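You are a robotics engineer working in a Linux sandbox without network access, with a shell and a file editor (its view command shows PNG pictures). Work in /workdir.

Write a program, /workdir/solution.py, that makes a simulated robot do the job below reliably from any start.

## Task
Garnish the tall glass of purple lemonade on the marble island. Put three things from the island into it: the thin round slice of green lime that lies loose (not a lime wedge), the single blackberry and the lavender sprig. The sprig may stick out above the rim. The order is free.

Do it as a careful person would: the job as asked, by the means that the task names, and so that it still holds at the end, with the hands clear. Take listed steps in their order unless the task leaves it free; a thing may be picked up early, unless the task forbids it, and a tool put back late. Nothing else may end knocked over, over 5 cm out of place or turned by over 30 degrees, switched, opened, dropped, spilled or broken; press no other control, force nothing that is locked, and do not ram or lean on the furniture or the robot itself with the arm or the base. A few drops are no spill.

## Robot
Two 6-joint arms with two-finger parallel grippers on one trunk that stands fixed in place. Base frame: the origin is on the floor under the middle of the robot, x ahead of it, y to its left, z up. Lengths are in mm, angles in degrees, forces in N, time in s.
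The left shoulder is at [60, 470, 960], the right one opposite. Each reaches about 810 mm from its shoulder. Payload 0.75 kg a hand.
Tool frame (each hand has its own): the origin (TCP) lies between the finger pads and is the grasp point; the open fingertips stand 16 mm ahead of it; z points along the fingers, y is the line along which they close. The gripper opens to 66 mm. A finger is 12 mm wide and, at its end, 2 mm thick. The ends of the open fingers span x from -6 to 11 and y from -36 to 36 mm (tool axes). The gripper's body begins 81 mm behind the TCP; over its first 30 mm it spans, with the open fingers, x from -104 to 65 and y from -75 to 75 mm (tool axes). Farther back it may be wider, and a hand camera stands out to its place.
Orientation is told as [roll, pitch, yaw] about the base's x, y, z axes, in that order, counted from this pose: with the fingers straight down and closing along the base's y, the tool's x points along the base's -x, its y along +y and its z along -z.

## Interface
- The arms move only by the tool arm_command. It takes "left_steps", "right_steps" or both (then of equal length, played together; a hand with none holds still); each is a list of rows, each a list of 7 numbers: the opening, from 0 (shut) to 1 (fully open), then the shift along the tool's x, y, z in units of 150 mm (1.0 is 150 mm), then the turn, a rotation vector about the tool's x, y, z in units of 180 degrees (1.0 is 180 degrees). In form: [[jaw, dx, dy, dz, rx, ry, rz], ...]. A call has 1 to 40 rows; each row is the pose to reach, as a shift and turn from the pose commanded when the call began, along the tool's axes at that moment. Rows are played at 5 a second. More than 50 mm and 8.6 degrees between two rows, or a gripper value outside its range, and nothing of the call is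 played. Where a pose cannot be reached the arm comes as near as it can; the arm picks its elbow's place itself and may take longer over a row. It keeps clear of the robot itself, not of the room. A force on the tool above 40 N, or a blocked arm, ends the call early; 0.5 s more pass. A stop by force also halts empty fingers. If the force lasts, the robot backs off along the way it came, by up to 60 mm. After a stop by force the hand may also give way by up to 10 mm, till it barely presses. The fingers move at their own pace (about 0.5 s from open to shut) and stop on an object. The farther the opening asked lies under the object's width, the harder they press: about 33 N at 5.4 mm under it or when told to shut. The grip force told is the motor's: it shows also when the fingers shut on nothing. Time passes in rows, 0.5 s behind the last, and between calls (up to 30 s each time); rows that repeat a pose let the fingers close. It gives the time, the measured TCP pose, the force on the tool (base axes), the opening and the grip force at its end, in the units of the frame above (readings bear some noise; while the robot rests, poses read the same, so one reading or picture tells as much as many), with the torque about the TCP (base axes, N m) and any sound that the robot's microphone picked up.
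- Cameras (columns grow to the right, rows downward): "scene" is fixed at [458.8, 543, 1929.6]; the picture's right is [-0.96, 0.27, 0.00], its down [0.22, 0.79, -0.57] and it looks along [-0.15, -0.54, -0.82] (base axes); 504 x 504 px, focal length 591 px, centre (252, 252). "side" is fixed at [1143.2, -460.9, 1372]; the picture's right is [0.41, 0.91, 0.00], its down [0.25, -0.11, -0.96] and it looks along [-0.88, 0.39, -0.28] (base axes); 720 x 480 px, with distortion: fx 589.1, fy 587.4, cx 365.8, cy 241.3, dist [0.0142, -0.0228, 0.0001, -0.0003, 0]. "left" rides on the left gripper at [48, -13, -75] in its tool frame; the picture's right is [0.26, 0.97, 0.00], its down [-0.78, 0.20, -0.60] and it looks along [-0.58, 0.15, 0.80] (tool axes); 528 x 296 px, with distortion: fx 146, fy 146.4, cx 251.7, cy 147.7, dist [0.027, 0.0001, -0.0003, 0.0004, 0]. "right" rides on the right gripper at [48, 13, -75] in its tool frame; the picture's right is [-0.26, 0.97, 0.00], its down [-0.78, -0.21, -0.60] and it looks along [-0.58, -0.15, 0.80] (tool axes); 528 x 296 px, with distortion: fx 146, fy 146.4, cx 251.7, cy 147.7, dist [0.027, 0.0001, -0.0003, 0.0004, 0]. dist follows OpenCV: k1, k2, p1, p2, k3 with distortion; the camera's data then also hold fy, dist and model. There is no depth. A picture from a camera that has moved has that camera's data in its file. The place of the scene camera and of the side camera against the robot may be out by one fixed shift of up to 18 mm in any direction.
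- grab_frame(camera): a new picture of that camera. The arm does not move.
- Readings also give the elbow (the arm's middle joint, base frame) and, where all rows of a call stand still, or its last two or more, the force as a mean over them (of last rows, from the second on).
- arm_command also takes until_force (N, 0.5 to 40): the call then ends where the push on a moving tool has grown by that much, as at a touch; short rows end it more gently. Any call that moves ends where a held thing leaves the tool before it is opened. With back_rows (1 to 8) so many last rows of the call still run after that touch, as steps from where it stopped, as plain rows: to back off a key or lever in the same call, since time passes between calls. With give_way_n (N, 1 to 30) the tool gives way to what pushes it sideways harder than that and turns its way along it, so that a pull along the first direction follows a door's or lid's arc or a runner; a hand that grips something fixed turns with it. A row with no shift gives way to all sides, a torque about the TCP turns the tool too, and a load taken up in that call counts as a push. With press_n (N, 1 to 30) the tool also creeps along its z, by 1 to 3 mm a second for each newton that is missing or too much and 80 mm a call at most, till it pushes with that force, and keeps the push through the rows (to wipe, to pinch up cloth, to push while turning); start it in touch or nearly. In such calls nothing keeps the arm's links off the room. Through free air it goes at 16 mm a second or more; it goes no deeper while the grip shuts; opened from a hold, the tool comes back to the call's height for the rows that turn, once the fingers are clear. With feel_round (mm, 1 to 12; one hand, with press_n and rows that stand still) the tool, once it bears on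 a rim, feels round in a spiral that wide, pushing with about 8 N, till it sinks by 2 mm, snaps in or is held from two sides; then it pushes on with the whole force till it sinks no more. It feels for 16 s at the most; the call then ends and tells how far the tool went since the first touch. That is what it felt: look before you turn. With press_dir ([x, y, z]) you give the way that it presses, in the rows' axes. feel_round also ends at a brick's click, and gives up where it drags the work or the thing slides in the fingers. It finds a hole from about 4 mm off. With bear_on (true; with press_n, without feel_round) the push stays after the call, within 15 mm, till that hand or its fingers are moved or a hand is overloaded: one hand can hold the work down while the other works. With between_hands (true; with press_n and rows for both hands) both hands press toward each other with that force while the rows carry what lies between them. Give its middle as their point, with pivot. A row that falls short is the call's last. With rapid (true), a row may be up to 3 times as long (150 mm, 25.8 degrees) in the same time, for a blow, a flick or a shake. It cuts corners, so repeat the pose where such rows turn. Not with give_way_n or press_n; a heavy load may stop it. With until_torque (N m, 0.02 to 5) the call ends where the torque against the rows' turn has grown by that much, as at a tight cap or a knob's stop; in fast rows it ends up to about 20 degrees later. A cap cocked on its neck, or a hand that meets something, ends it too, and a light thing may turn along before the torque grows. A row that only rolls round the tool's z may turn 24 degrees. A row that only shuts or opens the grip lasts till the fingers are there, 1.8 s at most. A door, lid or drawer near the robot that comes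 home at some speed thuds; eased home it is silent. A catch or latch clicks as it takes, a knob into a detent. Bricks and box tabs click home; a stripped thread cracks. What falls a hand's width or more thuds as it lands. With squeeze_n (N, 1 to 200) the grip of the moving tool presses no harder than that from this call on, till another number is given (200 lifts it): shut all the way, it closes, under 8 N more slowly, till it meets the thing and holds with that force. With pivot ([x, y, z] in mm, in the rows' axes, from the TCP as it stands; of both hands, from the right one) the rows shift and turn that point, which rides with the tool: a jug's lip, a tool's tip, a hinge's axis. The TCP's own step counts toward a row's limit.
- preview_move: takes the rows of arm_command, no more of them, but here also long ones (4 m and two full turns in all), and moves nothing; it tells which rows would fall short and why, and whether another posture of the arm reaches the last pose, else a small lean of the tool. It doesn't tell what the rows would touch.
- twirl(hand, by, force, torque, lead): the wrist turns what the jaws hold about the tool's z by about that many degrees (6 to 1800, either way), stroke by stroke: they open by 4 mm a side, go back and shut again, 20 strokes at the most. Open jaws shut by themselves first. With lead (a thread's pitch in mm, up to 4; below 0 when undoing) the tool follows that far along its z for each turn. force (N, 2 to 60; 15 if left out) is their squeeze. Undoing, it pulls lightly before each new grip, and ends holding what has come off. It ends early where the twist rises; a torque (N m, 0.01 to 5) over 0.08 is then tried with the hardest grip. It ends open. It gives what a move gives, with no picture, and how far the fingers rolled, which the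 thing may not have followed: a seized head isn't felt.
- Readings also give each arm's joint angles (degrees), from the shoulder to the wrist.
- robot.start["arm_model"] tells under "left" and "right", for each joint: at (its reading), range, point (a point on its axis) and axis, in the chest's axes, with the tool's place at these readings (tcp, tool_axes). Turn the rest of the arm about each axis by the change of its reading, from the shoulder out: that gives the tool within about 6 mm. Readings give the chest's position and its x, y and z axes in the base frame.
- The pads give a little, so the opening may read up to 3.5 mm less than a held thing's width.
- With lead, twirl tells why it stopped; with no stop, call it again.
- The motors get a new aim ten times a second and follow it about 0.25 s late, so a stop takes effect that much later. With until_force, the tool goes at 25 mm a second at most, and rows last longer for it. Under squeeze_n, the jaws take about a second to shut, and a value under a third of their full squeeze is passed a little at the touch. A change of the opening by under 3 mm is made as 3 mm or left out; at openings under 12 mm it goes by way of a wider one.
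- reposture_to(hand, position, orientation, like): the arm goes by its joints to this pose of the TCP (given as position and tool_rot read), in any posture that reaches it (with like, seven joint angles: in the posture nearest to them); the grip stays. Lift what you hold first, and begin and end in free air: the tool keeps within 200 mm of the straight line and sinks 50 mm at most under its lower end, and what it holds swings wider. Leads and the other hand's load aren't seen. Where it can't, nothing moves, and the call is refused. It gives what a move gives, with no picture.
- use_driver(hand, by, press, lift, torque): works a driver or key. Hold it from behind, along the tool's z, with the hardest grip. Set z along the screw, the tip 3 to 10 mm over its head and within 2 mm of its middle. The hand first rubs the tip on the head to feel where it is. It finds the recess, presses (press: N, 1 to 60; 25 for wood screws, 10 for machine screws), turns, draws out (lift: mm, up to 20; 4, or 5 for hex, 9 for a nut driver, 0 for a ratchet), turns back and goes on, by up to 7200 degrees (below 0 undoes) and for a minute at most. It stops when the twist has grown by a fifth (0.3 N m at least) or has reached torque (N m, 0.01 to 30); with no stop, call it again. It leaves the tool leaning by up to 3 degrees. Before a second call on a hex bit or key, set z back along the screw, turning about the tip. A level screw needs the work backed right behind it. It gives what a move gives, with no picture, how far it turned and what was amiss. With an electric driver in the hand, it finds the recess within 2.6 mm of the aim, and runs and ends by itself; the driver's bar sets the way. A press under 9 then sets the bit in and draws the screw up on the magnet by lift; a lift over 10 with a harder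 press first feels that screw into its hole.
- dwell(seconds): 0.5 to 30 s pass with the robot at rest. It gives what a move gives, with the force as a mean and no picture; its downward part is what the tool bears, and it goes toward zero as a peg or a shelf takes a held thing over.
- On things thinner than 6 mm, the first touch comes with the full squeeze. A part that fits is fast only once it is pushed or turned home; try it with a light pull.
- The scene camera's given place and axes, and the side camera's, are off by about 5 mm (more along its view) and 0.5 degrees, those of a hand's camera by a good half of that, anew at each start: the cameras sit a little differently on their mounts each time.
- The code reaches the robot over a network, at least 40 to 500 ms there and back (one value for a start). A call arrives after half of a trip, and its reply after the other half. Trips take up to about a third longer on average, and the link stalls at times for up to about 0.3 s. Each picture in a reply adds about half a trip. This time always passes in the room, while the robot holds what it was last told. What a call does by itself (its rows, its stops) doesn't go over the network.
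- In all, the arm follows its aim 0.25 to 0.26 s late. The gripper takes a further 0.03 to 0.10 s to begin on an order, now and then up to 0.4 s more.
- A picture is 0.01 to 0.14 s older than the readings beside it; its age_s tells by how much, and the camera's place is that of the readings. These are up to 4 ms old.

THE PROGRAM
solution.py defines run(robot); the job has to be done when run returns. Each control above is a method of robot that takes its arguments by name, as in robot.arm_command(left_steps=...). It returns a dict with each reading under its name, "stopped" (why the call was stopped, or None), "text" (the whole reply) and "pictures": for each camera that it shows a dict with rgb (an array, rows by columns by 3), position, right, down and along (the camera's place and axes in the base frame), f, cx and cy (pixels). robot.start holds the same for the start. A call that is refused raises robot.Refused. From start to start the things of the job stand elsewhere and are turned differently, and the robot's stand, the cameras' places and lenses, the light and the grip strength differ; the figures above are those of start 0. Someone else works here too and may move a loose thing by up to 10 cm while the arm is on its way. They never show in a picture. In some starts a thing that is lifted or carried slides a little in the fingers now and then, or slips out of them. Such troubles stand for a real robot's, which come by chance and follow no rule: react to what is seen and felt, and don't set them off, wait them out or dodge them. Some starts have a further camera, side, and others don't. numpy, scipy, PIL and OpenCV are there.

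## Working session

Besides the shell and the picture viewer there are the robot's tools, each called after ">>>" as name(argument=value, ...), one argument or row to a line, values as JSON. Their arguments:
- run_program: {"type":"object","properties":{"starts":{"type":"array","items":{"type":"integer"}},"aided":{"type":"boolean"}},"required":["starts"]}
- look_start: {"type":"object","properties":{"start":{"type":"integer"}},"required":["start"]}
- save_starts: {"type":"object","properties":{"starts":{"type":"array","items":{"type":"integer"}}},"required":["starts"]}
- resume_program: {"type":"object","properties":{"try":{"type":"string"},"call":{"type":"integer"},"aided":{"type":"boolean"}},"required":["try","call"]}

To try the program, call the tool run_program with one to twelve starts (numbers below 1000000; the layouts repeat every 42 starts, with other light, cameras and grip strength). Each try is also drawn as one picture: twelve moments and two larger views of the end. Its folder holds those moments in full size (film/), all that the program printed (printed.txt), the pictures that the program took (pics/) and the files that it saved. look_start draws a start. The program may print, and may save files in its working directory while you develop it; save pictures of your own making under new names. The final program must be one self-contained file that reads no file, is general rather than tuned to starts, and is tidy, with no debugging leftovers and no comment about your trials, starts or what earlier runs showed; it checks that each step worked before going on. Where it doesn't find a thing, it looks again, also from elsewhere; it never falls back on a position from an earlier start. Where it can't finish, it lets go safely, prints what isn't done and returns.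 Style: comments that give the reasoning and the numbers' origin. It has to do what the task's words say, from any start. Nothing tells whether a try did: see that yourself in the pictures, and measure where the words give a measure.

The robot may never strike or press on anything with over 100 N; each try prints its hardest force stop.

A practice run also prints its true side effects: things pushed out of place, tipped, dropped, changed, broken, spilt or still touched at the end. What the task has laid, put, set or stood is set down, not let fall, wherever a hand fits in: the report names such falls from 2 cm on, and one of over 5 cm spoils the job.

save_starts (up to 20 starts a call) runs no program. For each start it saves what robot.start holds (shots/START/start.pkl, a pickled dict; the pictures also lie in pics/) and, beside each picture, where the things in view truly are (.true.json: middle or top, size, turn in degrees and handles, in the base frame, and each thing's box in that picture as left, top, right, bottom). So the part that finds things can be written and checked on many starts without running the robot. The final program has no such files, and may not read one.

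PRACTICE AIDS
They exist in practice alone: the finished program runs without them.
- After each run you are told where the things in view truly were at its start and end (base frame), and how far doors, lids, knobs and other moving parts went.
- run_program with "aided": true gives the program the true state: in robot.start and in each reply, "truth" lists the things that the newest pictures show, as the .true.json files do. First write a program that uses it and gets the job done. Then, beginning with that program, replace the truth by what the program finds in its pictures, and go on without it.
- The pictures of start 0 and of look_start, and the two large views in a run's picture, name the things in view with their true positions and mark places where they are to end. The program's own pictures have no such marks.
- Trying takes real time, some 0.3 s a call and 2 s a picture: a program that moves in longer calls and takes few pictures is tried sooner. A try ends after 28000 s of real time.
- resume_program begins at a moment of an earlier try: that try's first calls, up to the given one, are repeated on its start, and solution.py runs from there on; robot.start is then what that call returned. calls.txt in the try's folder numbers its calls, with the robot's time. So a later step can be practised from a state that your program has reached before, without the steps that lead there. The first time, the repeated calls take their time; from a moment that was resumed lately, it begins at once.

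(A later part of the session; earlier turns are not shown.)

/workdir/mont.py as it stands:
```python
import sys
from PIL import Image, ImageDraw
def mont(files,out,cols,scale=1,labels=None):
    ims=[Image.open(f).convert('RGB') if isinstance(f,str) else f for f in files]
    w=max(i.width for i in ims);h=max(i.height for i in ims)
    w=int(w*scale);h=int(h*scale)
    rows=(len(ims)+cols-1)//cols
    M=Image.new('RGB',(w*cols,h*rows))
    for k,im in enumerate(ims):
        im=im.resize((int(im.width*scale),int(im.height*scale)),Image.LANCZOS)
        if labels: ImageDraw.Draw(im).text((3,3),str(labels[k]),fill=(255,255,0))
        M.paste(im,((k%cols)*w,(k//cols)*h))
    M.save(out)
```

>>> run_program(
  starts=[42,64,67,52,73,45,47,49],
  aided=false,
)

```text
start 42: the program ran to its end; ended at 582 s after 278 calls; force stops 0; side effects: none; picture: runs/035_start42/film.png
truly, at the start (base frame, mm): lime slice middle [439.0, 64.0, 919.0], turned 21.0 degrees; tall cocktail glass middle [446.0, -22.0, 994.0], turned 90.0 degrees; blackberry middle [472.0, 249.0, 927.0], turned -45.0 degrees; lavender sprig middle [354.0, -389.0, 898.0], turned -113.0 degrees; large shaker tin middle [365.0, 438.0, 1003.0], turned 90.0 degrees; small glass jug middle [438.0, 554.0, 948.0], turned 90.0 degrees; small shaker tin middle [596.0, 513.0, 977.0], turned 90.0 degrees; copper teapot handle middle [643.0, -498.0, 1091.0], turned to -0.0 degrees (shut -124.0, open 124.0); small glass lid middle [643.0, -498.0, 1046.0], turned 90.0 degrees; ribbed glass teapot middle [633.0, -482.0, 975.0], turned 123.0 degrees; black napkin middle [578.0, 626.0, 917.0], its own corners [[671.0, 560.0, 916.0], [672.0, 566.0, 917.0], [664.0, 564.0, 918.0], [664.0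, 566.0, 919.0]], 26% lying open; sugar syrup cup middle [641.0, 356.0, 965.0], turned 90.0 degrees; wide glass lid middle [609.0, 616.0, 935.0], turned 90.0 degrees; long bar spoon middle [607.0, 673.0, 921.0], turned -175.0 degrees; vodka bottle middle [480.0, 843.0, 1067.0], turned 82.0 degrees; round glass teapot middle [682.0, -345.0, 961.0], turned 118.0 degrees
truly, at the end (base frame, mm): lime slice middle [433.0, -24.0, 1038.0], turned -114.0 degrees; tall cocktail glass middle [446.0, -22.0, 994.0], turned 90.0 degrees; blackberry middle [437.0, -16.0, 938.0], turned -68.0 degrees; lavender sprig middle [470.0, -15.0, 1031.0], turned -69.0 degrees; large shaker tin middle [365.0, 438.0, 1003.0], turned 90.0 degrees; small glass jug middle [438.0, 554.0, 948.0], turned 90.0 degrees; small shaker tin middle [596.0, 513.0, 977.0], turned 90.0 degrees; copper teapot handle middle [643.0, -498.0, 1091.0], turned to -0.0 degrees (shut -124.0, open 124.0); small glass lid middle [643.0, -498.0, 1046.0], turned 90.0 degrees; ribbed glass teapot middle [633.0, -482.0, 975.0], turned 123.0 degrees; black napkin middle [578.0, 626.0, 917.0], its own corners [[671.0, 560.0, 916.0], [672.0, 566.0, 917.0], [664.0, 564.0, 918.0], [664.0, 566.0, 919.0]], 26% lying open
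truly, parts that move: copper teapot handle turns from -124 (shut) to 124 (open) degrees: -0 at the start, -0 to -0 on the way, -0 at the end; island linen drawer slides from 0 (shut) to 400 (open) mm: 0 at the start, 0 to 0 on the way, 0 at the end
Trying again: the lavender sprig does not show between the fingers.
All three things are in the glass.

start 64: the program ran to its end; ended at 345 s after 185 calls; force stops 0; side effects: none; picture: runs/035_start64/film.png
truly, at the start (base frame, mm): lime slice middle [411.0, 31.0, 919.0], turned -168.0 degrees; tall cocktail glass middle [496.0, -22.0, 994.0], turned 90.0 degrees; blackberry middle [461.0, 50.0, 927.0], turned -5.0 degrees; lavender sprig middle [523.0, -200.0, 927.0], turned 65.0 degrees; large shaker tin middle [415.0, 438.0, 1003.0], turned 90.0 degrees; small glass jug middle [488.0, 554.0, 948.0], turned 90.0 degrees; small shaker tin middle [646.0, 513.0, 977.0], turned 90.0 degrees; copper teapot handle middle [693.0, -498.0, 1091.0], turned to -0.0 degrees (shut -124.0, open 124.0); small glass lid middle [693.0, -498.0, 1046.0], turned 90.0 degrees; ribbed glass teapot middle [683.0, -482.0, 975.0], turned 123.0 degrees; black napkin middle [628.0, 626.0, 917.0], its own corners [[721.0, 560.0, 916.0], [722.0, 566.0, 917.0], [714.0, 564.0, 918.0], [714.0, 566.0, 919.0]], 26% lying open; long bar spoon middle [657.0, 673.0, 921.0], turned -175.0 degrees
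truly, at the end (base frame, mm): lime slice middle [498.0, -39.0, 1042.0], turned 68.0 degrees; tall cocktail glass middle [496.0, -22.0, 994.0], turned 90.0 degrees; blackberry middle [495.0, -22.0, 938.0], turned 72.0 degrees; lavender sprig middle [503.0, -38.0, 1028.0], turned -162.0 degrees; large shaker tin middle [415.0, 438.0, 1003.0], turned 90.0 degrees; small glass jug middle [488.0, 554.0, 948.0], turned 90.0 degrees; small shaker tin middle [646.0, 513.0, 977.0], turned 90.0 degrees; copper teapot handle middle [693.0, -498.0, 1091.0], turned to -0.0 degrees (shut -124.0, open 124.0)
truly, parts that move: copper teapot handle turns from -124 (shut) to 124 (open) degrees: -0 at the start, -0 to -0 on the way, -0 at the end; island linen drawer slides from 0 (shut) to 400 (open) mm: 0 at the start, 0 to 0 on the way, 0 at the end
All three things are in the glass.

start 67: the program ran to its end; ended at 369 s after 193 calls; force stops 0; side effects: none; picture: runs/035_start67/film.png
truly, at the start (base frame, mm): lime slice middle [520.0, 174.0, 919.0], turned 172.0 degrees; tall cocktail glass middle [496.0, -22.0, 994.0], turned 90.0 degrees; blackberry middle [471.0, 101.0, 927.0], turned -179.0 degrees; lavender sprig middle [508.0, -262.0, 927.0], turned 49.0 degrees; large shaker tin middle [415.0, 438.0, 1003.0], turned 90.0 degrees; small glass jug middle [488.0, 554.0, 948.0], turned 90.0 degrees; small shaker tin middle [646.0, 513.0, 977.0], turned 90.0 degrees; copper teapot handle middle [693.0, -498.0, 1091.0], turned to -0.0 degrees (shut -124.0, open 124.0); small glass lid middle [693.0, -498.0, 1046.0], turned 90.0 degrees; ribbed glass teapot middle [683.0, -482.0, 975.0], turned 123.0 degrees; black napkin middle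 [628.0, 626.0, 917.0], its own corners [[721.0, 560.0, 916.0], [722.0, 566.0, 917.0], [714.0, 564.0, 918.0], [714.0, 566.0, 919.0]], 26% lying open; long bar spoon middle [657.0, 673.0, 921.0], turned -175.0 degrees
truly, at the end (base frame, mm): lime slice middle [504.0, -33.0, 1047.0], turned 124.0 degrees; tall cocktail glass middle [496.0, -22.0, 994.0], turned 90.0 degrees; blackberry middle [498.0, -3.0, 941.0], turned 45.0 degrees; lavender sprig middle [504.0, -28.0, 1032.0], turned -142.0 degrees; large shaker tin middle [415.0, 438.0, 1003.0], turned 90.0 degrees; small glass jug middle [488.0, 554.0, 948.0], turned 90.0 degrees; small shaker tin middle [646.0, 513.0, 977.0], turned 90.0 degrees; copper teapot handle middle [693.0, -498.0, 1091.0], turned to -0.0 degrees (shut -124.0, open 124.0)
truly, parts that move: copper teapot handle turns from -124 (shut) to 124 (open) degrees: -0 at the start, -0 to -0 on the way, -0 at the end; island linen drawer slides from 0 (shut) to 400 (open) mm: 0 at the start, 0 to 0 on the way, 0 at the end
All three things are in the glass.

start 52: the program ran to its end; ended at 393 s after 184 calls; force stops 0; side effects: none; picture: runs/035_start52/film.png
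truly, at the start (base frame, mm): lime slice middle [528.0, 158.0, 919.0], turned 91.0 degrees; tall cocktail glass middle [546.0, 28.0, 994.0], turned 90.0 degrees; blackberry middle [560.0, 296.0, 927.0], turned -106.0 degrees; lavender sprig middle [504.0, -356.0, 927.0], turned -62.0 degrees; large shaker tin middle [465.0, 488.0, 1003.0], turned 90.0 degrees; small glass jug middle [538.0, 604.0, 948.0], turned 90.0 degrees; small shaker tin middle [696.0, 563.0, 977.0], turned 90.0 degrees; copper teapot handle middle [743.0, -448.0, 1091.0], turned to -0.0 degrees (shut -124.0, open 124.0)
truly, at the end (base frame, mm): lime slice middle [535.0, 23.0, 1039.0], turned 27.0 degrees; tall cocktail glass middle [546.0, 28.0, 994.0], turned 90.0 degrees; blackberry middle [539.0, 16.0, 937.0], turned -94.0 degrees; lavender sprig middle [530.0, 1.0, 1026.0], turned 166.0 degrees; large shaker tin middle [465.0, 488.0, 1003.0], turned 90.0 degrees
truly, parts that move: copper teapot handle turns from -124 (shut) to 124 (open) degrees: -0 at the start, -0 to -0 on the way, -0 at the end; island linen drawer slides from 0 (shut) to 400 (open) mm: 0 at the start, 0 to 0 on the way, 0 at the end
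All three things are in the glass.

start 73: the program ran to its end; ended at 624 s after 371 calls; force stops 0; side effects: none; picture: runs/035_start73/film.png
truly, at the start (base frame, mm): lime slice middle [452.0, 270.0, 919.0], turned -124.0 degrees; tall cocktail glass middle [446.0, 78.0, 994.0], turned 90.0 degrees; blackberry middle [477.0, 381.0, 927.0], turned 147.0 degrees; lavender sprig middle [445.0, -20.0, 927.0], turned 145.0 degrees; large shaker tin middle [365.0, 538.0, 1003.0], turned 90.0 degrees; small glass jug middle [438.0, 654.0, 948.0], turned 90.0 degrees; copper teapot handle middle [643.0, -398.0, 1091.0], turned to -0.0 degrees (shut -124.0, open 124.0); small glass lid middle [643.0, -398.0, 1046.0], turned 90.0 degrees; small shaker tin middle [596.0, 613.0, 977.0], turned 90.0 degrees; sugar syrup cup middle [641.0, 456.0, 965.0], turned 90.0 degrees; ribbed glass teapot middle [633.0, -382.0, 975.0], turned 123.0 degrees; ice cube middle [427.0, 88.0, 1041.0], turned -120.0 degrees; ice cube middle [458.0, 83.0, 1038.0], turned 27.0 degrees; black napkin middle [578.0, 726.0, 917.0], its own corners [[671.0, 660.0, 916.0], [672.0, 666.0, 917.0], [664.0, 664.0, 918.0], [664.0, 666.0, 919.0]], 26% lying open
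truly, at the end (base frame, mm): lime slice middle [433.0, 78.0, 1050.0], turned -120.0 degrees; tall cocktail glass middle [446.0, 78.0, 994.0], turned 90.0 degrees; blackberry middle [445.0, 64.0, 938.0], turned -171.0 degrees; lavender sprig middle [445.0, -20.0, 927.0], turned 145.0 degrees; large shaker tin middle [365.0, 538.0, 1003.0], turned 90.0 degrees; small glass jug middle [438.0, 654.0, 948.0], turned 90.0 degrees; copper teapot handle middle [643.0, -398.0, 1091.0], turned to -0.0 degrees (shut -124.0, open 124.0); small glass lid middle [643.0, -398.0, 1046.0], turned 90.0 degrees; small shaker tin middle [596.0, 613.0, 977.0], turned 90.0 degrees; ice cube middle [430.0, 91.0, 1038.0], turned -124.0 degrees; ribbed glass teapot middle [633.0, -382.0, 975.0], turned 123.0 degrees; sugar syrup cup middle [641.0, 456.0, 965.0], turned 90.0 degrees
truly, parts that move: copper teapot handle turns from -124 (shut) to 124 (open) degrees: -0 at the start, -0 to -0 on the way, -0 at the end; island linen drawer slides from 0 (shut) to 400 (open) mm: 0 at the start, 0 to 0 on the way, 0 at the end
Trying again: the lavender sprig is not to be seen.
Trying again: the lavender sprig is not to be seen.
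Trying again: the lavender sprig is not to be seen.
Trying again: no hand has room to grip the lavender sprig.
Trying again: the lavender sprig is not to be seen.
Trying again: no hand has room to grip the lavender sprig.
Trying again: no hand has room to grip the lavender sprig.
Trying again: no hand has room to grip the lavender sprig.
Trying again: no hand has room to grip the lavender sprig.
Trying again: no hand has room to grip the lavender sprig.
Not in the glass: the lavender sprig.

start 45: the program ran to its end; ended at 403 s after 191 calls; force stops 0; side effects: none; picture: runs/035_start45/film.png
truly, at the start (base frame, mm): lime slice middle [411.0, 124.0, 919.0], turned 35.0 degrees; tall cocktail glass middle [496.0, 78.0, 994.0], turned 90.0 degrees; blackberry middle [431.0, 210.0, 927.0], turned -163.0 degrees; lavender sprig middle [452.0, -332.0, 927.0], turned -67.0 degrees; large shaker tin middle [415.0, 538.0, 1003.0], turned 90.0 degrees; small glass jug middle [488.0, 654.0, 948.0], turned 90.0 degrees; copper teapot handle middle [693.0, -398.0, 1091.0], turned to -0.0 degrees (shut -124.0, open 124.0); small glass lid middle [693.0, -398.0, 1046.0], turned 90.0 degrees; small shaker tin middle [646.0, 613.0, 977.0], turned 90.0 degrees; ice cube middle [477.0, 88.0, 1041.0], turned -120.0 degrees; sugar syrup cup middle [691.0, 456.0, 965.0], turned 90.0 degrees; ribbed glass teapot middle [683.0, -382.0, 975.0], turned 123.0 degrees
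truly, at the end (base frame, mm): lime slice middle [506.0, 70.0, 1040.0], turned -177.0 degrees; tall cocktail glass middle [496.0, 78.0, 994.0], turned 90.0 degrees; blackberry middle [507.0, 66.0, 938.0], turned -112.0 degrees; lavender sprig middle [481.0, 54.0, 1032.0], turned 148.0 degrees; large shaker tin middle [415.0, 538.0, 1003.0], turned 90.0 degrees; small glass jug middle [488.0, 654.0, 948.0], turned 90.0 degrees; copper teapot handle middle [693.0, -398.0, 1091.0], turned to -0.0 degrees (shut -124.0, open 124.0)
truly, parts that move: copper teapot handle turns from -124 (shut) to 124 (open) degrees: -0 at the start, -0 to -0 on the way, -0 at the end; island linen drawer slides from 0 (shut) to 400 (open) mm: 0 at the start, 0 to 0 on the way, 0 at the end
All three things are in the glass.

start 47: the program ran to its end; ended at 423 s after 188 calls; force stops 0; side effects: none; picture: runs/035_start47/film.png
truly, at the start (base frame, mm): lime slice middle [318.0, 149.0, 919.0], turned 2.0 degrees; tall cocktail glass middle [396.0, 28.0, 994.0], turned 90.0 degrees; blackberry middle [403.0, 333.0, 927.0], turned 122.0 degrees; lavender sprig middle [302.0, -294.0, 927.0], turned -89.0 degrees; large shaker tin middle [404.0, 507.0, 955.0], turned 127.0 degrees; small glass jug middle [388.0, 605.0, 948.0], turned 91.0 degrees; copper teapot handle middle [593.0, -448.0, 1091.0], turned to -0.0 degrees (shut -124.0, open 124.0); small glass lid middle [593.0, -448.0, 1046.0], turned 90.0 degrees; small shaker tin middle [546.0, 563.0, 977.0], turned 90.0 degrees; ribbed glass teapot middle [583.0, -432.0, 975.0], turned 123.0 degrees; sugar syrup cup middle [591.0, 406.0, 965.0], turned 90.0 degrees; black napkin middle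 [528.0, 676.0, 917.0], its own corners [[621.0, 610.0, 916.0], [622.0, 616.0, 917.0], [614.0, 614.0, 918.0], [614.0, 616.0, 919.0]], 26% lying open; wide glass lid middle [559.0, 666.0, 935.0], turned 90.0 degrees; long bar spoon middle [557.0, 723.0, 921.0], turned -175.0 degrees; round glass teapot middle [632.0, -295.0, 961.0], turned 118.0 degrees; amber glass middle [678.0, 334.0, 965.0], turned 90.0 degrees
truly, at the end (base frame, mm): lime slice middle [401.0, 16.0, 1046.0], turned -37.0 degrees; tall cocktail glass middle [396.0, 28.0, 994.0], turned 90.0 degrees; blackberry middle [380.0, 26.0, 940.0], turned 136.0 degrees; lavender sprig middle [395.0, 17.0, 1033.0], turned 116.0 degrees; large shaker tin middle [404.0, 507.0, 955.0], turned 127.0 degrees; small glass jug middle [388.0, 605.0, 948.0], turned 91.0 degrees; copper teapot handle middle [593.0, -448.0, 1091.0], turned to -0.0 degrees (shut -124.0, open 124.0); small glass lid middle [593.0, -448.0, 1046.0], turned 90.0 degrees; small shaker tin middle [546.0, 563.0, 977.0], turned 90.0 degrees; ribbed glass teapot middle [583.0, -432.0, 975.0], turned 123.0 degrees; sugar syrup cup middle [591.0, 406.0, 965.0], turned 90.0 degrees
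truly, parts that move: copper teapot handle turns from -124 (shut) to 124 (open) degrees: -0 at the start, -0 to -0 on the way, -0 at the end; island linen drawer slides from 0 (shut) to 400 (open) mm: 0 at the start, 0 to 0 on the way, 0 at the end
All three things are in the glass.

start 49: the program ran to its end; ended at 338 s after 185 calls; force stops 0; side effects: none; picture: runs/035_start49/film.png
truly, at the start (base frame, mm): lime slice middle [365.0, 109.0, 919.0], turned 41.0 degrees; tall cocktail glass middle [446.0, 28.0, 994.0], turned 90.0 degrees; blackberry middle [430.0, 340.0, 927.0], turned -13.0 degrees; lavender sprig middle [398.0, -288.0, 917.0], turned -19.0 degrees; large shaker tin middle [365.0, 488.0, 1003.0], turned 90.0 degrees; small glass jug middle [438.0, 604.0, 948.0], turned 90.0 degrees; copper teapot handle middle [643.0, -448.0, 1091.0], turned to -0.0 degrees (shut -124.0, open 124.0); small shaker tin middle [596.0, 563.0, 977.0], turned 90.0 degrees; small glass lid middle [643.0, -448.0, 1046.0], turned 90.0 degrees; ribbed glass teapot middle [633.0, -432.0, 975.0], turned 123.0 degrees; sugar syrup cup middle [641.0, 406.0, 965.0], turned 90.0 degrees; black napkin middle [578.0, 676.0, 917.0], its own corners [[671.0, 610.0, 916.0], [672.0, 616.0, 917.0], [664.0, 614.0, 918.0], [664.0, 616.0, 919.0]], 26% lying open; wide glass lid middle [609.0, 666.0, 935.0], turned 90.0 degrees; long bar spoon middle [607.0, 723.0, 921.0], turned -175.0 degrees
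truly, at the end (base frame, mm): lime slice middle [448.0, 19.0, 1030.0], turned -65.0 degrees; tall cocktail glass middle [446.0, 28.0, 994.0], turned 90.0 degrees; blackberry middle [444.0, 18.0, 941.0], turned 51.0 degrees; lavender sprig middle [450.0, 11.0, 1024.0], turned -128.0 degrees; large shaker tin middle [365.0, 488.0, 1003.0], turned 90.0 degrees; copper teapot handle middle [643.0, -448.0, 1091.0], turned to -0.0 degrees (shut -124.0, open 124.0); small glass lid middle [643.0, -448.0, 1046.0], turned 90.0 degrees; ribbed glass teapot middle [633.0, -432.0, 975.0], turned 123.0 degrees; sugar syrup cup middle [641.0, 406.0, 965.0], turned 90.0 degrees
truly, parts that move: copper teapot handle turns from -124 (shut) to 124 (open) degrees: -0 at the start, -0 to -0 on the way, -0 at the end; island linen drawer slides from 0 (shut) to 400 (open) mm: 0 at the start, 0 to 0 on the way, 0 at the end; island barware drawer slides from 0 (shut) to 400 (open) mm: 0 at the start, 0 to 0 on the way, 0 at the end
All three things are in the glass.
```

```bash
cd /workdir; awk '/===== sprig/,0' runs/035_start73/dbg.txt | grep -v "route" | cut -c1-230 | head -120; grep "CAL" runs/035_start73/dbg.txt | cut -c1-700
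```

```text
===== sprig
   left to [ 325.7   91.5 1033.9] err [ 0.7  0.6 -0.8] q [ 57.  -3. 108.  -9.  36.  13.] w 65.9 0.1 F [-1.7, 2.2, 2.7] t 234.5
   pic 33 left [('berry', 0.41, [379.0, 26.0]), ('sprig', 0.33, [387.0, 21.0]), ('glass', 0.92, [439.0, 78.0])]
   left to [ 305.7   67.5 1033.9] err [-0.2  1.6 -3. ] q [ 68.   2. 102. -33.  48.  55.] w 65.9 0.0 F [-3.3, 12.6, -3.6] t 237.7
   pic 34 left [('sprig', 0.46, [387.0, 24.0]), ('glass', 1.0, [439.0, 79.0])]
   left to [ 314.7   80.4 1033.9] err [-1.2  1.1 -2.3] q [ 63.  -1. 106. -24.  40.  37.] w 65.9 0.1 F [5.6, -15.7, 3.1] t 239.8
   pic 35 left [('berry', 0.49, [378.0, 25.0]), ('sprig', 0.29, [387.0, 19.0]), ('glass', 1.0, [439.0, 78.0])]
   left to [ 319.2   99.2 1099.9] err [-0.9 -0.8  2. ] q [57. -1. 89. -4. 63.  7.] w 65.9 0.1 F [-0.4, -1.4, -8.3] t 242.6
   pic 36 left [('berry', 0.36, [380.0, 25.0]), ('berry', 0.28, [535.0, -49.0]), ('sprig', 0.61, [386.0, 21.0]), ('glass', 0.96, [443.0, 77.0])]
   left to [ 317.    79.1 1031.2] err [0.3 1.  0.6] q [ 63.  -1. 105. -23.  40.  35.] w 65.9 0.1 F [1.6, -1.4, 6.6] t 245.3
   pic 37 left [('sprig', 0.28, [388.0, 19.0]), ('glass', 1.0, [439.0, 78.0])]
   left to [ 327.5   90.5 1032.5] err [ 1.5 -0.5  0.9] q [ 57.  -2. 107.  -8.  35.  12.] w 65.9 0.0 F [6.7, -12.8, 1.2] t 248.1
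   pic 38 left [('sprig', 0.4, [387.0, 21.0]), ('glass', 0.87, [439.0, 78.0])]
   left to [ 307.9   66.5 1032.2] err [-1.   0.2 -2.2] q [ 68.   3. 101. -33.  48.  54.] w 65.9 0.0 F [-3.6, 14.3, -4.2] t 251.2
   pic 39 left [('sprig', 0.55, [388.0, 23.0]), ('glass', 1.0, [441.0, 79.0])]
   left to [ 319.2   99.2 1099.9] err [-1.3 -2.1  1. ] q [57. -1. 89. -3. 62.  7.] w 65.9 0.1 F [-0.6, -1.8, -8.9] t 254.7
   pic 40 left [('berry', 0.25, [379.0, 25.0]), ('berry', 0.3, [536.0, -48.0]), ('berry', 0.3, [589.0, -78.0]), ('sprig', 0.65, [386.0, 22.0]), ('glass', 1.0, [442.0, 77.0])]
   left to [ 316.9   79.4 1031.2] err [ 0.6 -0.3  1.1] q [ 63.  -1. 105. -22.  40.  35.] w 65.9 0.0 F [1.3, -0.7, 8.0] t 257.3
   pic 41 left [('berry', 0.55, [378.0, 25.0]), ('sprig', 0.37, [388.0, 18.0]), ('glass', 1.0, [439.0, 79.0])]
   left to [ 327.    90.9 1033.4] err [ 1.6  0.4 -1. ] q [ 57.  -3. 108.  -8.  35.  11.] w 65.9 0.1 F [7.5, -11.7, 1.0] t 260.0
   pic 42 left [('berry', 0.52, [378.0, 26.0]), ('sprig', 0.37, [387.0, 20.0]), ('glass', 0.86, [439.0, 77.0])]
   left to [ 307.1   67.  1033.3] err [ 0.7  1.1 -1.1] q [ 68.   3. 101. -33.  48.  54.] w 65.9 0.1 F [-4.1, 14.9, -5.2] t 263.0
   pic 43 left [('berry', 0.44, [378.0, 27.0]), ('sprig', 0.53, [388.0, 23.0]), ('glass', 1.0, [440.0, 78.0])]
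   left to [ 319.2   99.2 1099.9] err [-1.  -0.5  0.8] q [56. -1. 89. -3. 62.  7.] w 65.9 0.1 F [0.5, -0.6, -8.3] t 266.2
   pic 44 left [('berry', 0.26, [379.0, 25.0]), ('berry', 0.28, [535.0, -49.0]), ('sprig', 0.57, [386.0, 21.0]), ('glass', 0.99, [442.0, 77.0])]
   left to [ 317.1   78.8 1031.2] err [2.  0.1 0.1] q [ 62.  -0. 105. -22.  40.  35.] w 65.9 0.0 F [1.0, -1.1, 7.0] t 269.1
   pic 45 left [('sprig', 0.27, [388.0, 19.0]), ('glass', 0.99, [439.0, 78.0])]
   left to [ 327.7   90.3 1032.5] err [ 1.7  1.7 -1.6] q [ 56.  -2. 107.  -8.  36.  11.] w 65.9 0.0 F [7.2, -14.6, 3.3] t 271.7
   pic 46 left [('berry', 0.5, [379.0, 26.0]), ('sprig', 0.44, [388.0, 20.0]), ('glass', 0.84, [440.0, 77.0])]
   left to [ 307.9   66.5 1032.6] err [-1.8  0.6  0.1] q [ 68.   3. 101. -33.  48.  55.] w 65.9 0.1 F [-4.7, 14.2, -4.5] t 275.0
   pic 47 left [('sprig', 0.48, [388.0, 24.0]), ('glass', 1.0, [440.0, 79.0])]
   left to [ 319.2   99.2 1099.9] err [-2.  -1.7  1. ] q [57. -1. 89. -3. 62.  7.] w 65.9 0.1 F [0.3, -1.9, -10.0] t 278.3
   pic 48 left [('berry', 0.27, [536.0, -49.0]), ('sprig', 0.61, [386.0, 21.0]), ('glass', 0.99, [442.0, 77.0])]
   left to [ 317.    78.9 1031.2] err [-0.7  1.1 -1.2] q [ 63.  -1. 106. -23.  40.  36.] w 65.9 0.0 F [0.8, -1.8, 6.6] t 281.2
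   pic 49 left [('berry', 0.49, [378.0, 25.0]), ('sprig', 0.28, [389.0, 19.0]), ('glass', 0.96, [440.0, 78.0])]
   left to [ 327.1   90.8 1033.3] err [ 0.1  0.4 -0.2] q [ 57.  -3. 108.  -8.  35.  12.] w 65.9 0.1 F [8.1, -13.2, 1.3] t 284.1
   pic 50 left [('berry', 0.53, [379.0, 26.0]), ('sprig', 0.36, [388.0, 20.0]), ('glass', 0.86, [440.0, 77.0])]
   left to [ 307.2   66.9 1033.5] err [-0.3 -0.5  1.2] q [ 68.   3. 101. -33.  48.  54.] w 65.9 0.0 F [-4.9, 14.5, -4.9] t 287.0
   pic 51 left [('sprig', 0.48, [389.0, 22.0]), ('glass', 1.0, [441.0, 79.0])]
SETBACK the lavender sprig is not to be seen
   left to [ 319.2   99.2 1099.9] err [-1.2 -1.8  2.2] q [56. -1. 89. -3. 63.  6.] w 65.9 0.0 F [-0.6, -2.1, -9.0] t 290.3
   pic 52 left [('berry', 0.32, [537.0, -49.0]), ('sprig', 0.63, [386.0, 21.0]), ('glass', 0.97, [443.0, 76.0])]
   left to [ 317.2   79.  1031.2] err [0.6 0.3 1.6] q [ 63.  -1. 105. -23.  40.  36.] w 65.9 0.0 F [7.1, -10.9, 3.2] t 292.8
   pic 53 left [('berry', 0.54, [378.0, 25.0]), ('sprig', 0.37, [388.0, 20.0]), ('glass', 1.0, [439.0, 78.0])]
   left to [ 340.6   99.6 1032.6] err [1.7 1.2 0.4] q [ 50.  -2. 107.  11.  36. -16.] w 65.9 0.1 F [-9.4, 10.0, -1.7] t 296.2
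   pic 54 left [('berry', 0.29, [379.0, 26.0]), ('sprig', 0.38, [387.0, 20.0]), ('glass', 0.57, [441.0, 77.0])]
   left to [ 307.8   66.6 1032.6] err [-1.6  0.1 -3. ] q [ 68.   3. 101. -33.  48.  55.] w 65.9 0.0 F [1.0, 4.5, 1.2] t 300.2
   pic 55 left [('berry', 0.41, [377.0, 28.0]), ('sprig', 0.56, [388.0, 23.0]), ('glass', 1.0, [441.0, 78.0])]
   left to [ 306.9   86.8 1099.9] err [-2.3 -1.7 -2.2] q [ 62.   0.  87. -12.  64.  25.] w 65.9 0.1 F [0.0, -0.6, -8.8] t 302.9
   pic 56 left [('berry', 0.28, [379.0, 25.0]), ('sprig', 0.62, [387.0, 21.0]), ('glass', 1.0, [443.0, 77.0])]
   left to [ 317.7   78.6 1031.2] err [-0.   0.7 -0.9] q [ 63.  -0. 105. -22.  40.  35.] w 65.9 0.0 F [7.3, -15.3, 3.1] t 305.3
   pic 57 left [('berry', 0.53, [378.0, 25.0]), ('sprig', 0.36, [388.0, 20.0]), ('glass', 1.0, [440.0, 78.0])]
   left to [ 328.1   90.2 1032.7] err [1.9 0.9 0.2] q [ 57.  -2. 107.  -8.  35.  12.] w 65.9 0.0 F [8.1, -15.3, 1.9] t 307.9
   pic 58 left [('berry', 0.43, [379.0, 26.0]), ('sprig', 0.38, [388.0, 20.0]), ('glass', 0.88, [440.0, 77.0])]
   left to [ 308.4   66.1 1032.4] err [0.3 0.6 0.6] q [ 68.   3. 101. -32.  48.  54.] w 65.9 0.0 F [-4.5, 12.7, -4.0] t 311.1
   pic 59 left [('berry', 0.4, [380.0, 26.0]), ('sprig', 0.53, [388.0, 24.0]), ('glass', 1.0, [440.0, 78.0])]
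   left to [ 319.2  133.9 1079.9] err [ 0.2 -0.4  4.6] q [ 49. -12. 108.  10.  44. -15.] w 65.9 0.1 F [9.2, -12.4, 5.6] t 315.1
   pic 60 left [('sprig', 0.43, [386.0, 20.0]), ('glass', 0.52, [441.0, 77.0])]
   left to [ 262.7   66.5 1079.9] err [-1.  -1.1 -0.1] q [ 77.   2.  93. -36.  66.  67.] w 65.9 0.1 F [-1.4, 11.8, -3.8] t 319.2
   pic 61 left [('sprig', 0.66, [387.0, 24.0]), ('glass', 1.0, [441.0, 79.0])]
   left to [ 325.8   93.2 1034.2] err [ 0.4  0.6 -5.7] q [ 56.  -3. 108.  -6.  36.  10.] w 65.9 0.1 F [1.7, -5.4, 4.5] t 322.8
   pic 62 left [('sprig', 0.28, [387.0, 21.0]), ('glass', 0.89, [440.0, 78.0])]
   left to [ 299.2   55.  1034.3] err [ 1.   1.5 -1.4] q [ 72.   7.  95. -37.  57.  67.] w 65.9 0.0 F [-3.5, 13.9, -4.1] t 326.5
   pic 63 left [('sprig', 0.67, [388.0, 24.0]), ('glass', 1.0, [441.0, 79.0])]
   left to [ 314.3   83.  1034.7] err [ 0.5  0.8 -2.7] q [ 63.  -1. 106. -23.  41.  36.] w 65.9 0.1 F [6.4, -16.0, 2.2] t 329.4
   pic 64 left [('sprig', 0.28, [388.0, 19.0]), ('glass', 1.0, [440.0, 78.0])]
   left to [ 319.2  133.9 1079.9] err [ 0.6 -0.4  3.7] q [ 49. -12. 108.  10.  44. -16.] w 65.9 0.0 F [9.0, -11.5, 4.3] t 332.9
   pic 65 left [('sprig', 0.44, [386.0, 21.0]), ('glass', 0.52, [441.0, 78.0])]
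   left to [ 262.7   66.5 1079.9] err [-1.4 -0.9  1.4] q [ 77.   2.  93. -37.  66.  67.] w 65.9 0.0 F [0.0, 9.3, -1.7] t 337.4
   pic 66 left [('berry', 0.39, [378.0, 23.0]), ('sprig', 0.66, [387.0, 24.0]), ('glass', 1.0, [441.0, 79.0])]
   left to [ 326.3   93.1 1034.1] err [ 0.3  0.1 -1. ] q [ 57.  -3. 108.  -8.  36.  12.] w 65.9 0.1 F [7.8, -14.3, 2.7] t 340.7
   pic 67 left [('berry', 0.4, [379.0, 25.0]), ('sprig', 0.34, [388.0, 20.0]), ('glass', 0.85, [440.0, 77.0])]
   left to [ 306.1   69.1 1034.5] err [ 1.6  1.1 -0.4] q [ 68.   2. 101. -32.  48.  54.] w 65.9 0.0 F [-3.4, 14.0, -4.5] t 343.9
   pic 68 left [('sprig', 0.5, [388.0, 23.0]), ('glass', 1.0, [440.0, 78.0])]
   left to [ 315.1   82.3 1034.7] err [-0.1  0.1 -2.1] q [ 63.  -1. 106. -23.  41.  35.] w 65.9 0.1 F [5.8, -15.9, 2.0] t 346.3
   pic 69 left [('berry', 0.47, [379.0, 25.0]), ('sprig', 0.29, [389.0, 19.0]), ('glass', 1.0, [440.0, 78.0])]
   left to [ 285.   105.2 1079.9] err [-2.4  1.5 -2.4] q [ 66.  -9. 106. -22.  49.  35.] w 65.9 0.0 F [4.7, -9.7, -0.8] t 348.5
   pic 70 left [('berry', 0.37, [378.0, 25.0]), ('sprig', 0.4, [387.0, 19.0]), ('glass', 1.0, [439.0, 77.0])]
   left to [ 361.2  149.2 1079.9] err [ 2.8 -2.   6.5] q [ 35.  -4.  99.  33.  57. -57.] w 65.9 0.0 F [-9.3, 6.2, -5.0] t 353.2
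   pic 71 left [('sprig', 0.49, [385.0, 20.0]), ('glass', 0.78, [442.0, 80.0])]
   left to [ 316.4   78.1 1031.8] err [ 2.1  1.4 -2. ] q [ 63.  -0. 106. -23.  39.  36.] w 65.9 0.0 F [1.8, 0.7, 6.9] t 357.9
   pic 72 left [('berry', 0.48, [379.0, 25.0]), ('sprig', 0.31, [388.0, 18.0]), ('glass', 1.0, [440.0, 78.0])]
   left to [ 327.4   89.4 1032.5] err [1.  0.6 0.8] q [ 57.  -2. 107.  -8.  35.  11.] w 65.9 0.1 F [7.2, -11.7, 0.4] t 360.5
   pic 73 left [('berry', 0.43, [378.0, 26.0]), ('sprig', 0.39, [388.0, 19.0]), ('glass', 0.92, [440.0, 77.0])]
   left to [ 307.5   65.9 1032.9] err [-0.1  1.9 -2.1] q [ 68.   3. 101. -32.  48.  54.] w 65.9 0.0 F [-4.0, 13.6, -4.2] t 363.8
   pic 74 left [('berry', 0.43, [378.0, 28.0]), ('sprig', 0.5, [388.0, 24.0]), ('glass', 1.0, [441.0, 79.0])]
SETBACK the lavender sprig is not to be seen
   left to [ 285.   105.2 1079.9] err [-2.3  0.5 -0.6] q [ 66.  -9. 106. -22.  49.  35.] w 65.9 0.1 F [4.9, -14.2, 3.5] t 366.5
   pic 75 left [('berry', 0.39, [379.0, 25.0]), ('sprig', 0.42, [387.0, 20.0]), ('glass', 1.0, [440.0, 78.0])]
   left to [ 361.2  149.2 1079.9] err [2.4 0.2 4.3] q [ 35.  -4.  99.  33.  58. -57.] w 65.9 0.0 F [0.5, -0.4, 6.5] t 370.9
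   pic 76 left [('sprig', 0.43, [385.0, 21.0]), ('glass', 0.79, [442.0, 80.0])]
   left to [ 307.1   66.5 1032.5] err [ 0.6 -0.2 -4.7] q [ 68.   3. 101. -32.  48.  54.] w 65.9 0.2 F [1.3, -1.6, 7.7] t 375.9
   pic 77 left [('berry', 0.46, [380.0, 26.0]), ('sprig', 0.46, [388.0, 24.0]), ('glass', 1.0, [441.0, 79.0])]
   left to [ 326.1   93.1 1034.5] err [ 0.4  0.5 -0.7] q [ 57.  -3. 108.  -8.  36.  11.] w 65.9 0.0 F [7.5, -14.8, 2.6] t 379.0
   pic 78 left [('sprig', 0.33, [387.0, 20.0]), ('glass', 0.8, [440.0, 78.0])]
   left to [ 315.1   82.  1034.5] err [0.5 0.1 1.8] q [ 63.  -2. 106. -23.  40.  36.] w 65.9 0.0 F [-4.7, 12.7, -4.7] t 381.6
   pic 79 left [('berry', 0.51, [378.0, 25.0]), ('sprig', 0.38, [389.0, 19.0]), ('glass', 1.0, [440.0, 78.0])]
   left to [ 285.   105.2 1079.9] err [-1.3 -2.1  0.7] q [ 66.  -9. 105. -22.  48.  35.] w 65.9 0.1 F [2.8, -4.8, -6.7] t 383.9
   pic 80 left [('berry', 0.37, [379.0, 25.0]), ('sprig', 0.52, [387.0, 21.0]), ('glass', 1.0, [440.0, 78.0])]
   left to [ 328.9   89.6 1031.2] err [0.5 0.5 0.2] q [ 56.  -2. 108.  -7.  35.  11.] w 65.9 0.0 F [-1.1, -1.5, 6.3] t 386.5
   pic 81 left [('berry', 0.32, [378.0, 27.0]), ('sprig', 0.42, [388.0, 20.0]), ('glass', 0.83, [440.0, 77.0])]
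   left to [ 309.2   65.5 1031.4] err [ 0.9 -0.1 -0.3] q [ 68.   3. 101. -32.  47.  54.] w 65.9 0.1 F [-3.6, 13.3, -4.3] t 389.7
   pic 82 left [('berry', 0.43, [378.0, 28.0]), ('sprig', 0.51, [388.0, 24.0]), ('glass', 1.0, [441.0, 79.0])]
   left to [ 313.8   83.1 1035.9] err [-0.5 -1.  -2. ] q [ 63.  -1. 106. -23.  41.  36.] w 65.9 0.1 F [6.7, -15.1, 1.7] t 391.9
   pic 83 left [('berry', 0.49, [379.0, 25.0]), ('sprig', 0.33, [388.0, 19.0]), ('glass', 1.0, [440.0, 78.0])]
   left to [ 319.2  133.9 1079.9] err [-1.9  0.4  3.8] q [ 49. -12. 108.  10.  44. -16.] w 65.9 0.1 F [8.5, -12.5, 2.1] t 395.2
   pic 84 left [('sprig', 0.37, [386.0, 20.0]), ('glass', 0.45, [441.0, 77.0])]
   left to [ 262.7   66.5 1079.9] err [-2.2  1.  -2. ] q [ 77.   2.  93. -36.  66.  66.] w 65.9 0.1 F [-1.3, 14.8, -6.6] t 399.4
   pic 85 left [('sprig', 0.66, [387.0, 23.0]), ('glass', 1.0, [441.0, 79.0])]
   left to [ 306.3   69.1 1034.1] err [ 0.7  0.7 -1.5] q [ 68.   2. 101. -32.  48.  54.] w 65.9 0.1 F [-0.8, -1.9, 6.4] t 401.8
   pic 86 left [('berry', 0.44, [378.0, 28.0]), ('sprig', 0.52, [388.0, 23.0]), ('glass', 1.0, [441.0, 78.0])]
   left to [ 339.3  102.3 1034.2] err [2.  0.5 0.8] q [ 50.  -3. 107.  11.  36. -16.] w 65.9 0.1 F [9.1, -13.5, 3.5] t 405.8
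   pic 87 left [('berry', 0.35, [379.0, 27.0]), ('sprig', 0.38, [387.0, 21.0]), ('glass', 0.57, [441.0, 78.0])]
   left to [ 326.3   93.4 1034.3] err [ 1.6  1.  -0.6] q [ 56.  -3. 108.  -7.  35.  11.] w 65.9 0.0 F [7.4, -9.5, -0.7] t 408.5
   pic 88 left [('berry', 0.44, [379.0, 26.0]), ('sprig', 0.35, [388.0, 20.0]), ('glass', 0.81, [440.0, 78.0])]
   left to [ 285.   105.2 1079.9] err [-0.3 -0.7  2.3] q [ 66.  -9. 106. -22.  48.  35.] w 65.9 0.1 F [2.9, -3.8, -7.6] t 411.4
   pic 89 left [('sprig', 0.53, [386.0, 21.0]), ('glass', 1.0, [440.0, 78.0])]
   left to [ 328.5   89.9 1031.2] err [0.4 0.9 0.8] q [ 56.  -2. 107.  -7.  36.  10.] w 65.9 0.0 F [-1.7, 0.8, 6.0] t 414.2
   pic 90 left [('berry', 0.4, [379.0, 27.0]), ('sprig', 0.38, [388.0, 20.0]), ('glass', 0.86, [440.0, 78.0])]
   left to [ 302.5   51.5 1031.1] err [ 1.2  0.5 -0.5] q [ 72.   8.  94. -37.  57.  67.] w 65.9 0.1 F [-2.9, 14.7, -4.4] t 417.8
CAL 0.36031704015627364 [array([-0.2,  0.1, -0.2, -0.2,  0.7,  2.9,  1.2,  0.1, -1.9, -0.1,  0. , -0. ]), array([ 0.2,  0.1, -0.4, -1.8,  1.4, -2.4,  0.9,  0.2, -1.1, -0.1, -0.1, -0.1])] [('glass', np.float64(9.5), array([ 444.8,   80.1, 1020.9])), ('sprig', np.float64(7.1), array([387.2,  24.4, 928.1])), ('berry', np.float64(5.2), array([474.3, 382.4, 925.3])), ('lime', np.float64(4.1), array([451. , 271.2, 920.2])), ('berry', np.float64(0.3), array([ 672.4, -343.1,  925.5])), ('berry', np.float64(0.1), array([351.1, 603. , 925.5])), ('berry', np.float64(0.1), array([601. ,  80.2, 925.5])), ('berry', np.float64(0.1), array([382.8,  23.8, 925.5])), ('berry', np.float64(0.1), array([ 718.2, -
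```

View /workdir/runs/035_start73/film.png

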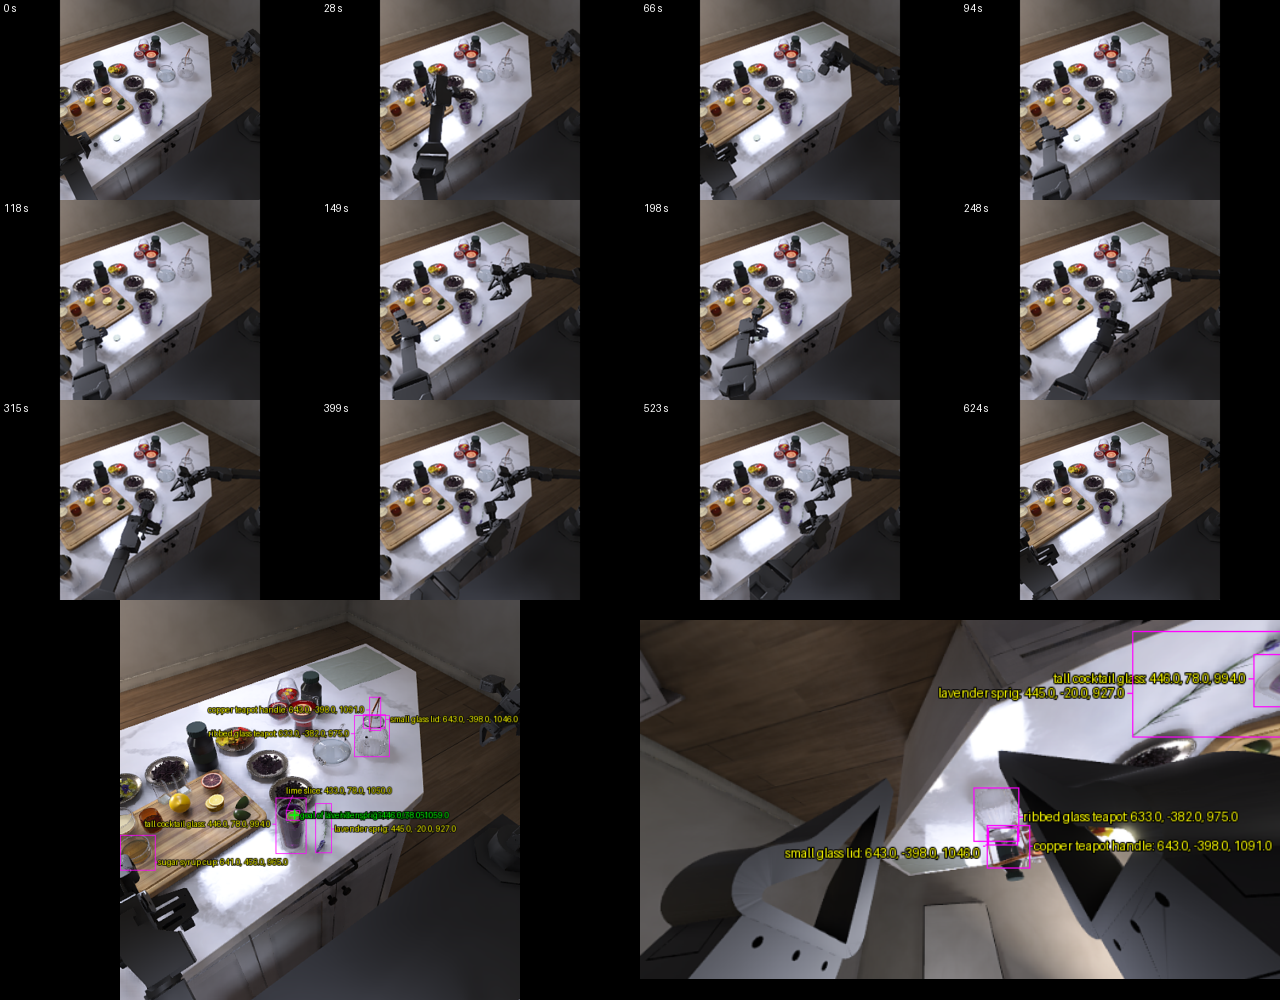

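```bash
cd /workdir; cat dev/show.py; cat dev/s1.py; grep "lie\|grip left\|grip right" runs/035_start73/dbg.txt | cut -c1-250; ls runs | grep -E "start(31|73)$"; python3 dev/show.py 035_start73 2 1.2 33 34 35 36
```

```text
import sys,pickle;sys.path.insert(0,'/workdir')
from mont import mont
from PIL import Image
import glob
run=glob.glob('/workdir/runs/'+sys.argv[1]+'*')[0];L=pickle.load(open(run+'/log.pkl','rb'))
idx=[int(a) for a in sys.argv[4:]]
mont([Image.fromarray(L[i]['r']['pictures'][L[i]['arm']]['rgb']) for i in idx],'/workdir/m1.png',int(sys.argv[2]),float(sys.argv[3]),[f"{i} {L[i]['arm']}" for i in idx])
import sys;sys.path.insert(0,'/workdir/dev');sys.path.insert(0,'/workdir')
from u1 import *
from mont import mont
from PIL import Image
def view(run,i,cache={}):
    if run not in cache:
        L=pickle.load(open((['/workdir/runs/'+run] if os.path.isdir('/workdir/runs/'+run) else glob.glob('/workdir/runs/'+run+'*'))[0]+'/log.pkl','rb'));cache[run]=L
    L=cache[run];r=R(L);e=L[i];a=Arm(r,e['arm']);a.read=e['q'];a.width=e['w'];a.errors=e['errors'] if i>16 else L[-1]['errors'] if L[-1]['arm']==e['arm'] else [x for x in L[1:] if x['arm']==e['arm']][-1]['errors']
    return View(e['r']['pictures'][e['arm']],a)
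def ridge(v):
    r,g,b=np.moveaxis(v.colour(),-1,0)
    o=[]
    for c in (g-r,g-b):
        o.append(c-cv2.medianBlur((np.clip(c*255+128,0,255)).astype(np.uint8),15).astype(np.float32)/255+128/255)
    return np.minimum(*o)
if __name__=='__main__':
    ims=[]
    for run,i in (('016_start22',35),('016_start22',36),('016_start0',155),('016_start0',156),('016_start0',12),('016_start31',12)):
        v=view(run,i);gr=cv2.morphologyEx(greenness(v),cv2.MORPH_TOPHAT,np.ones((15,15),np.uint8));gr-=np.median(gr)
        ims+=[Image.fromarray(v.rgb),Image.fromarray((ramp(gr,.01,.06)*255*v.free).astype(np.uint8)),Image.fromarray((ramp(ridge(v),.01,.05)*255*v.free).astype(np.uint8))]
    mont(ims,'/workdir/m1.png',3,.9)
   grip left score 23.5 room 60.3 z [ 25.9   0.  -96.6] x [-96.6   0.  -25.9]
   grip left score 23.4 room 68.5 z [ 16.6 -19.8 -96.6] x [-62.1  74.  -25.9]
   lie [384.1  25.1 927.1] [ 49.3 -84.3 -21.4] [511.8 -93.1 915. ] [([7.0, 6.0, 0.0, 0.0, 13.0], [1.0, 0.0, 22.0, 0.0, 1.0]), ([15.0, 30.0, 30.0, 68.0, 15.0], [18.0, 32.0, 30.0, 12.0, 24.0])]
   lie [384.9  23.1 926.8] [ 49.8 -83.  -25.2] [510.  -97.7 911.2] [([29.0, 20.0, 59.0], [2.0, 31.0, 39.0]), ([6.0, 9.0, 2.0], [0.0, 4.0, 0.0])]
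   lie [384.9  23.9 926.8] [ 46.2 -87.1 -16.4] [511.7 -94.7 911.5] [([27.0, 32.0, 20.0, 16.0], [38.0, 39.0, 30.0, 37.0]), ([2.0, 12.0, 9.0, 9.0], [0.0, 6.0, 4.0, 2.0])]
   lie [387.3  21.4 924.2] [ 45.3 -88.3 -12.2] [516.1 -94.8 910.2] [([11.0, 25.0, 18.0], [36.0, 27.0, 36.0]), ([0.0, 1.0, 13.0], [0.0, 0.0, 2.0])]
   lie [386.5  21.9 925.3] [ 47.4 -86.7 -15.6] [514.8 -95.2 911.3] [([0.0, 1.0, 1.0, 15.0, 15.0], [1.0, 0.0, 0.0, 4.0, 5.0]), ([13.0, 37.0, 28.0, 21.0, 17.0], [33.0, 33.0, 24.0, 32.0, 33.0])]
   lie [385.7  22.8 926.2] [ 48.2 -85.7 -18.2] [513.4 -95.  910.9] [([13.0, 15.0, 39.0, 30.0, 22.0], [31.0, 19.0, 31.0, 23.0, 32.0]), ([0.0, 6.0, 1.0, 2.0, 17.0], [0.0, 0.0, 0.0, 0.0, 3.0])]
009_start31
016_start31
035_start73
```

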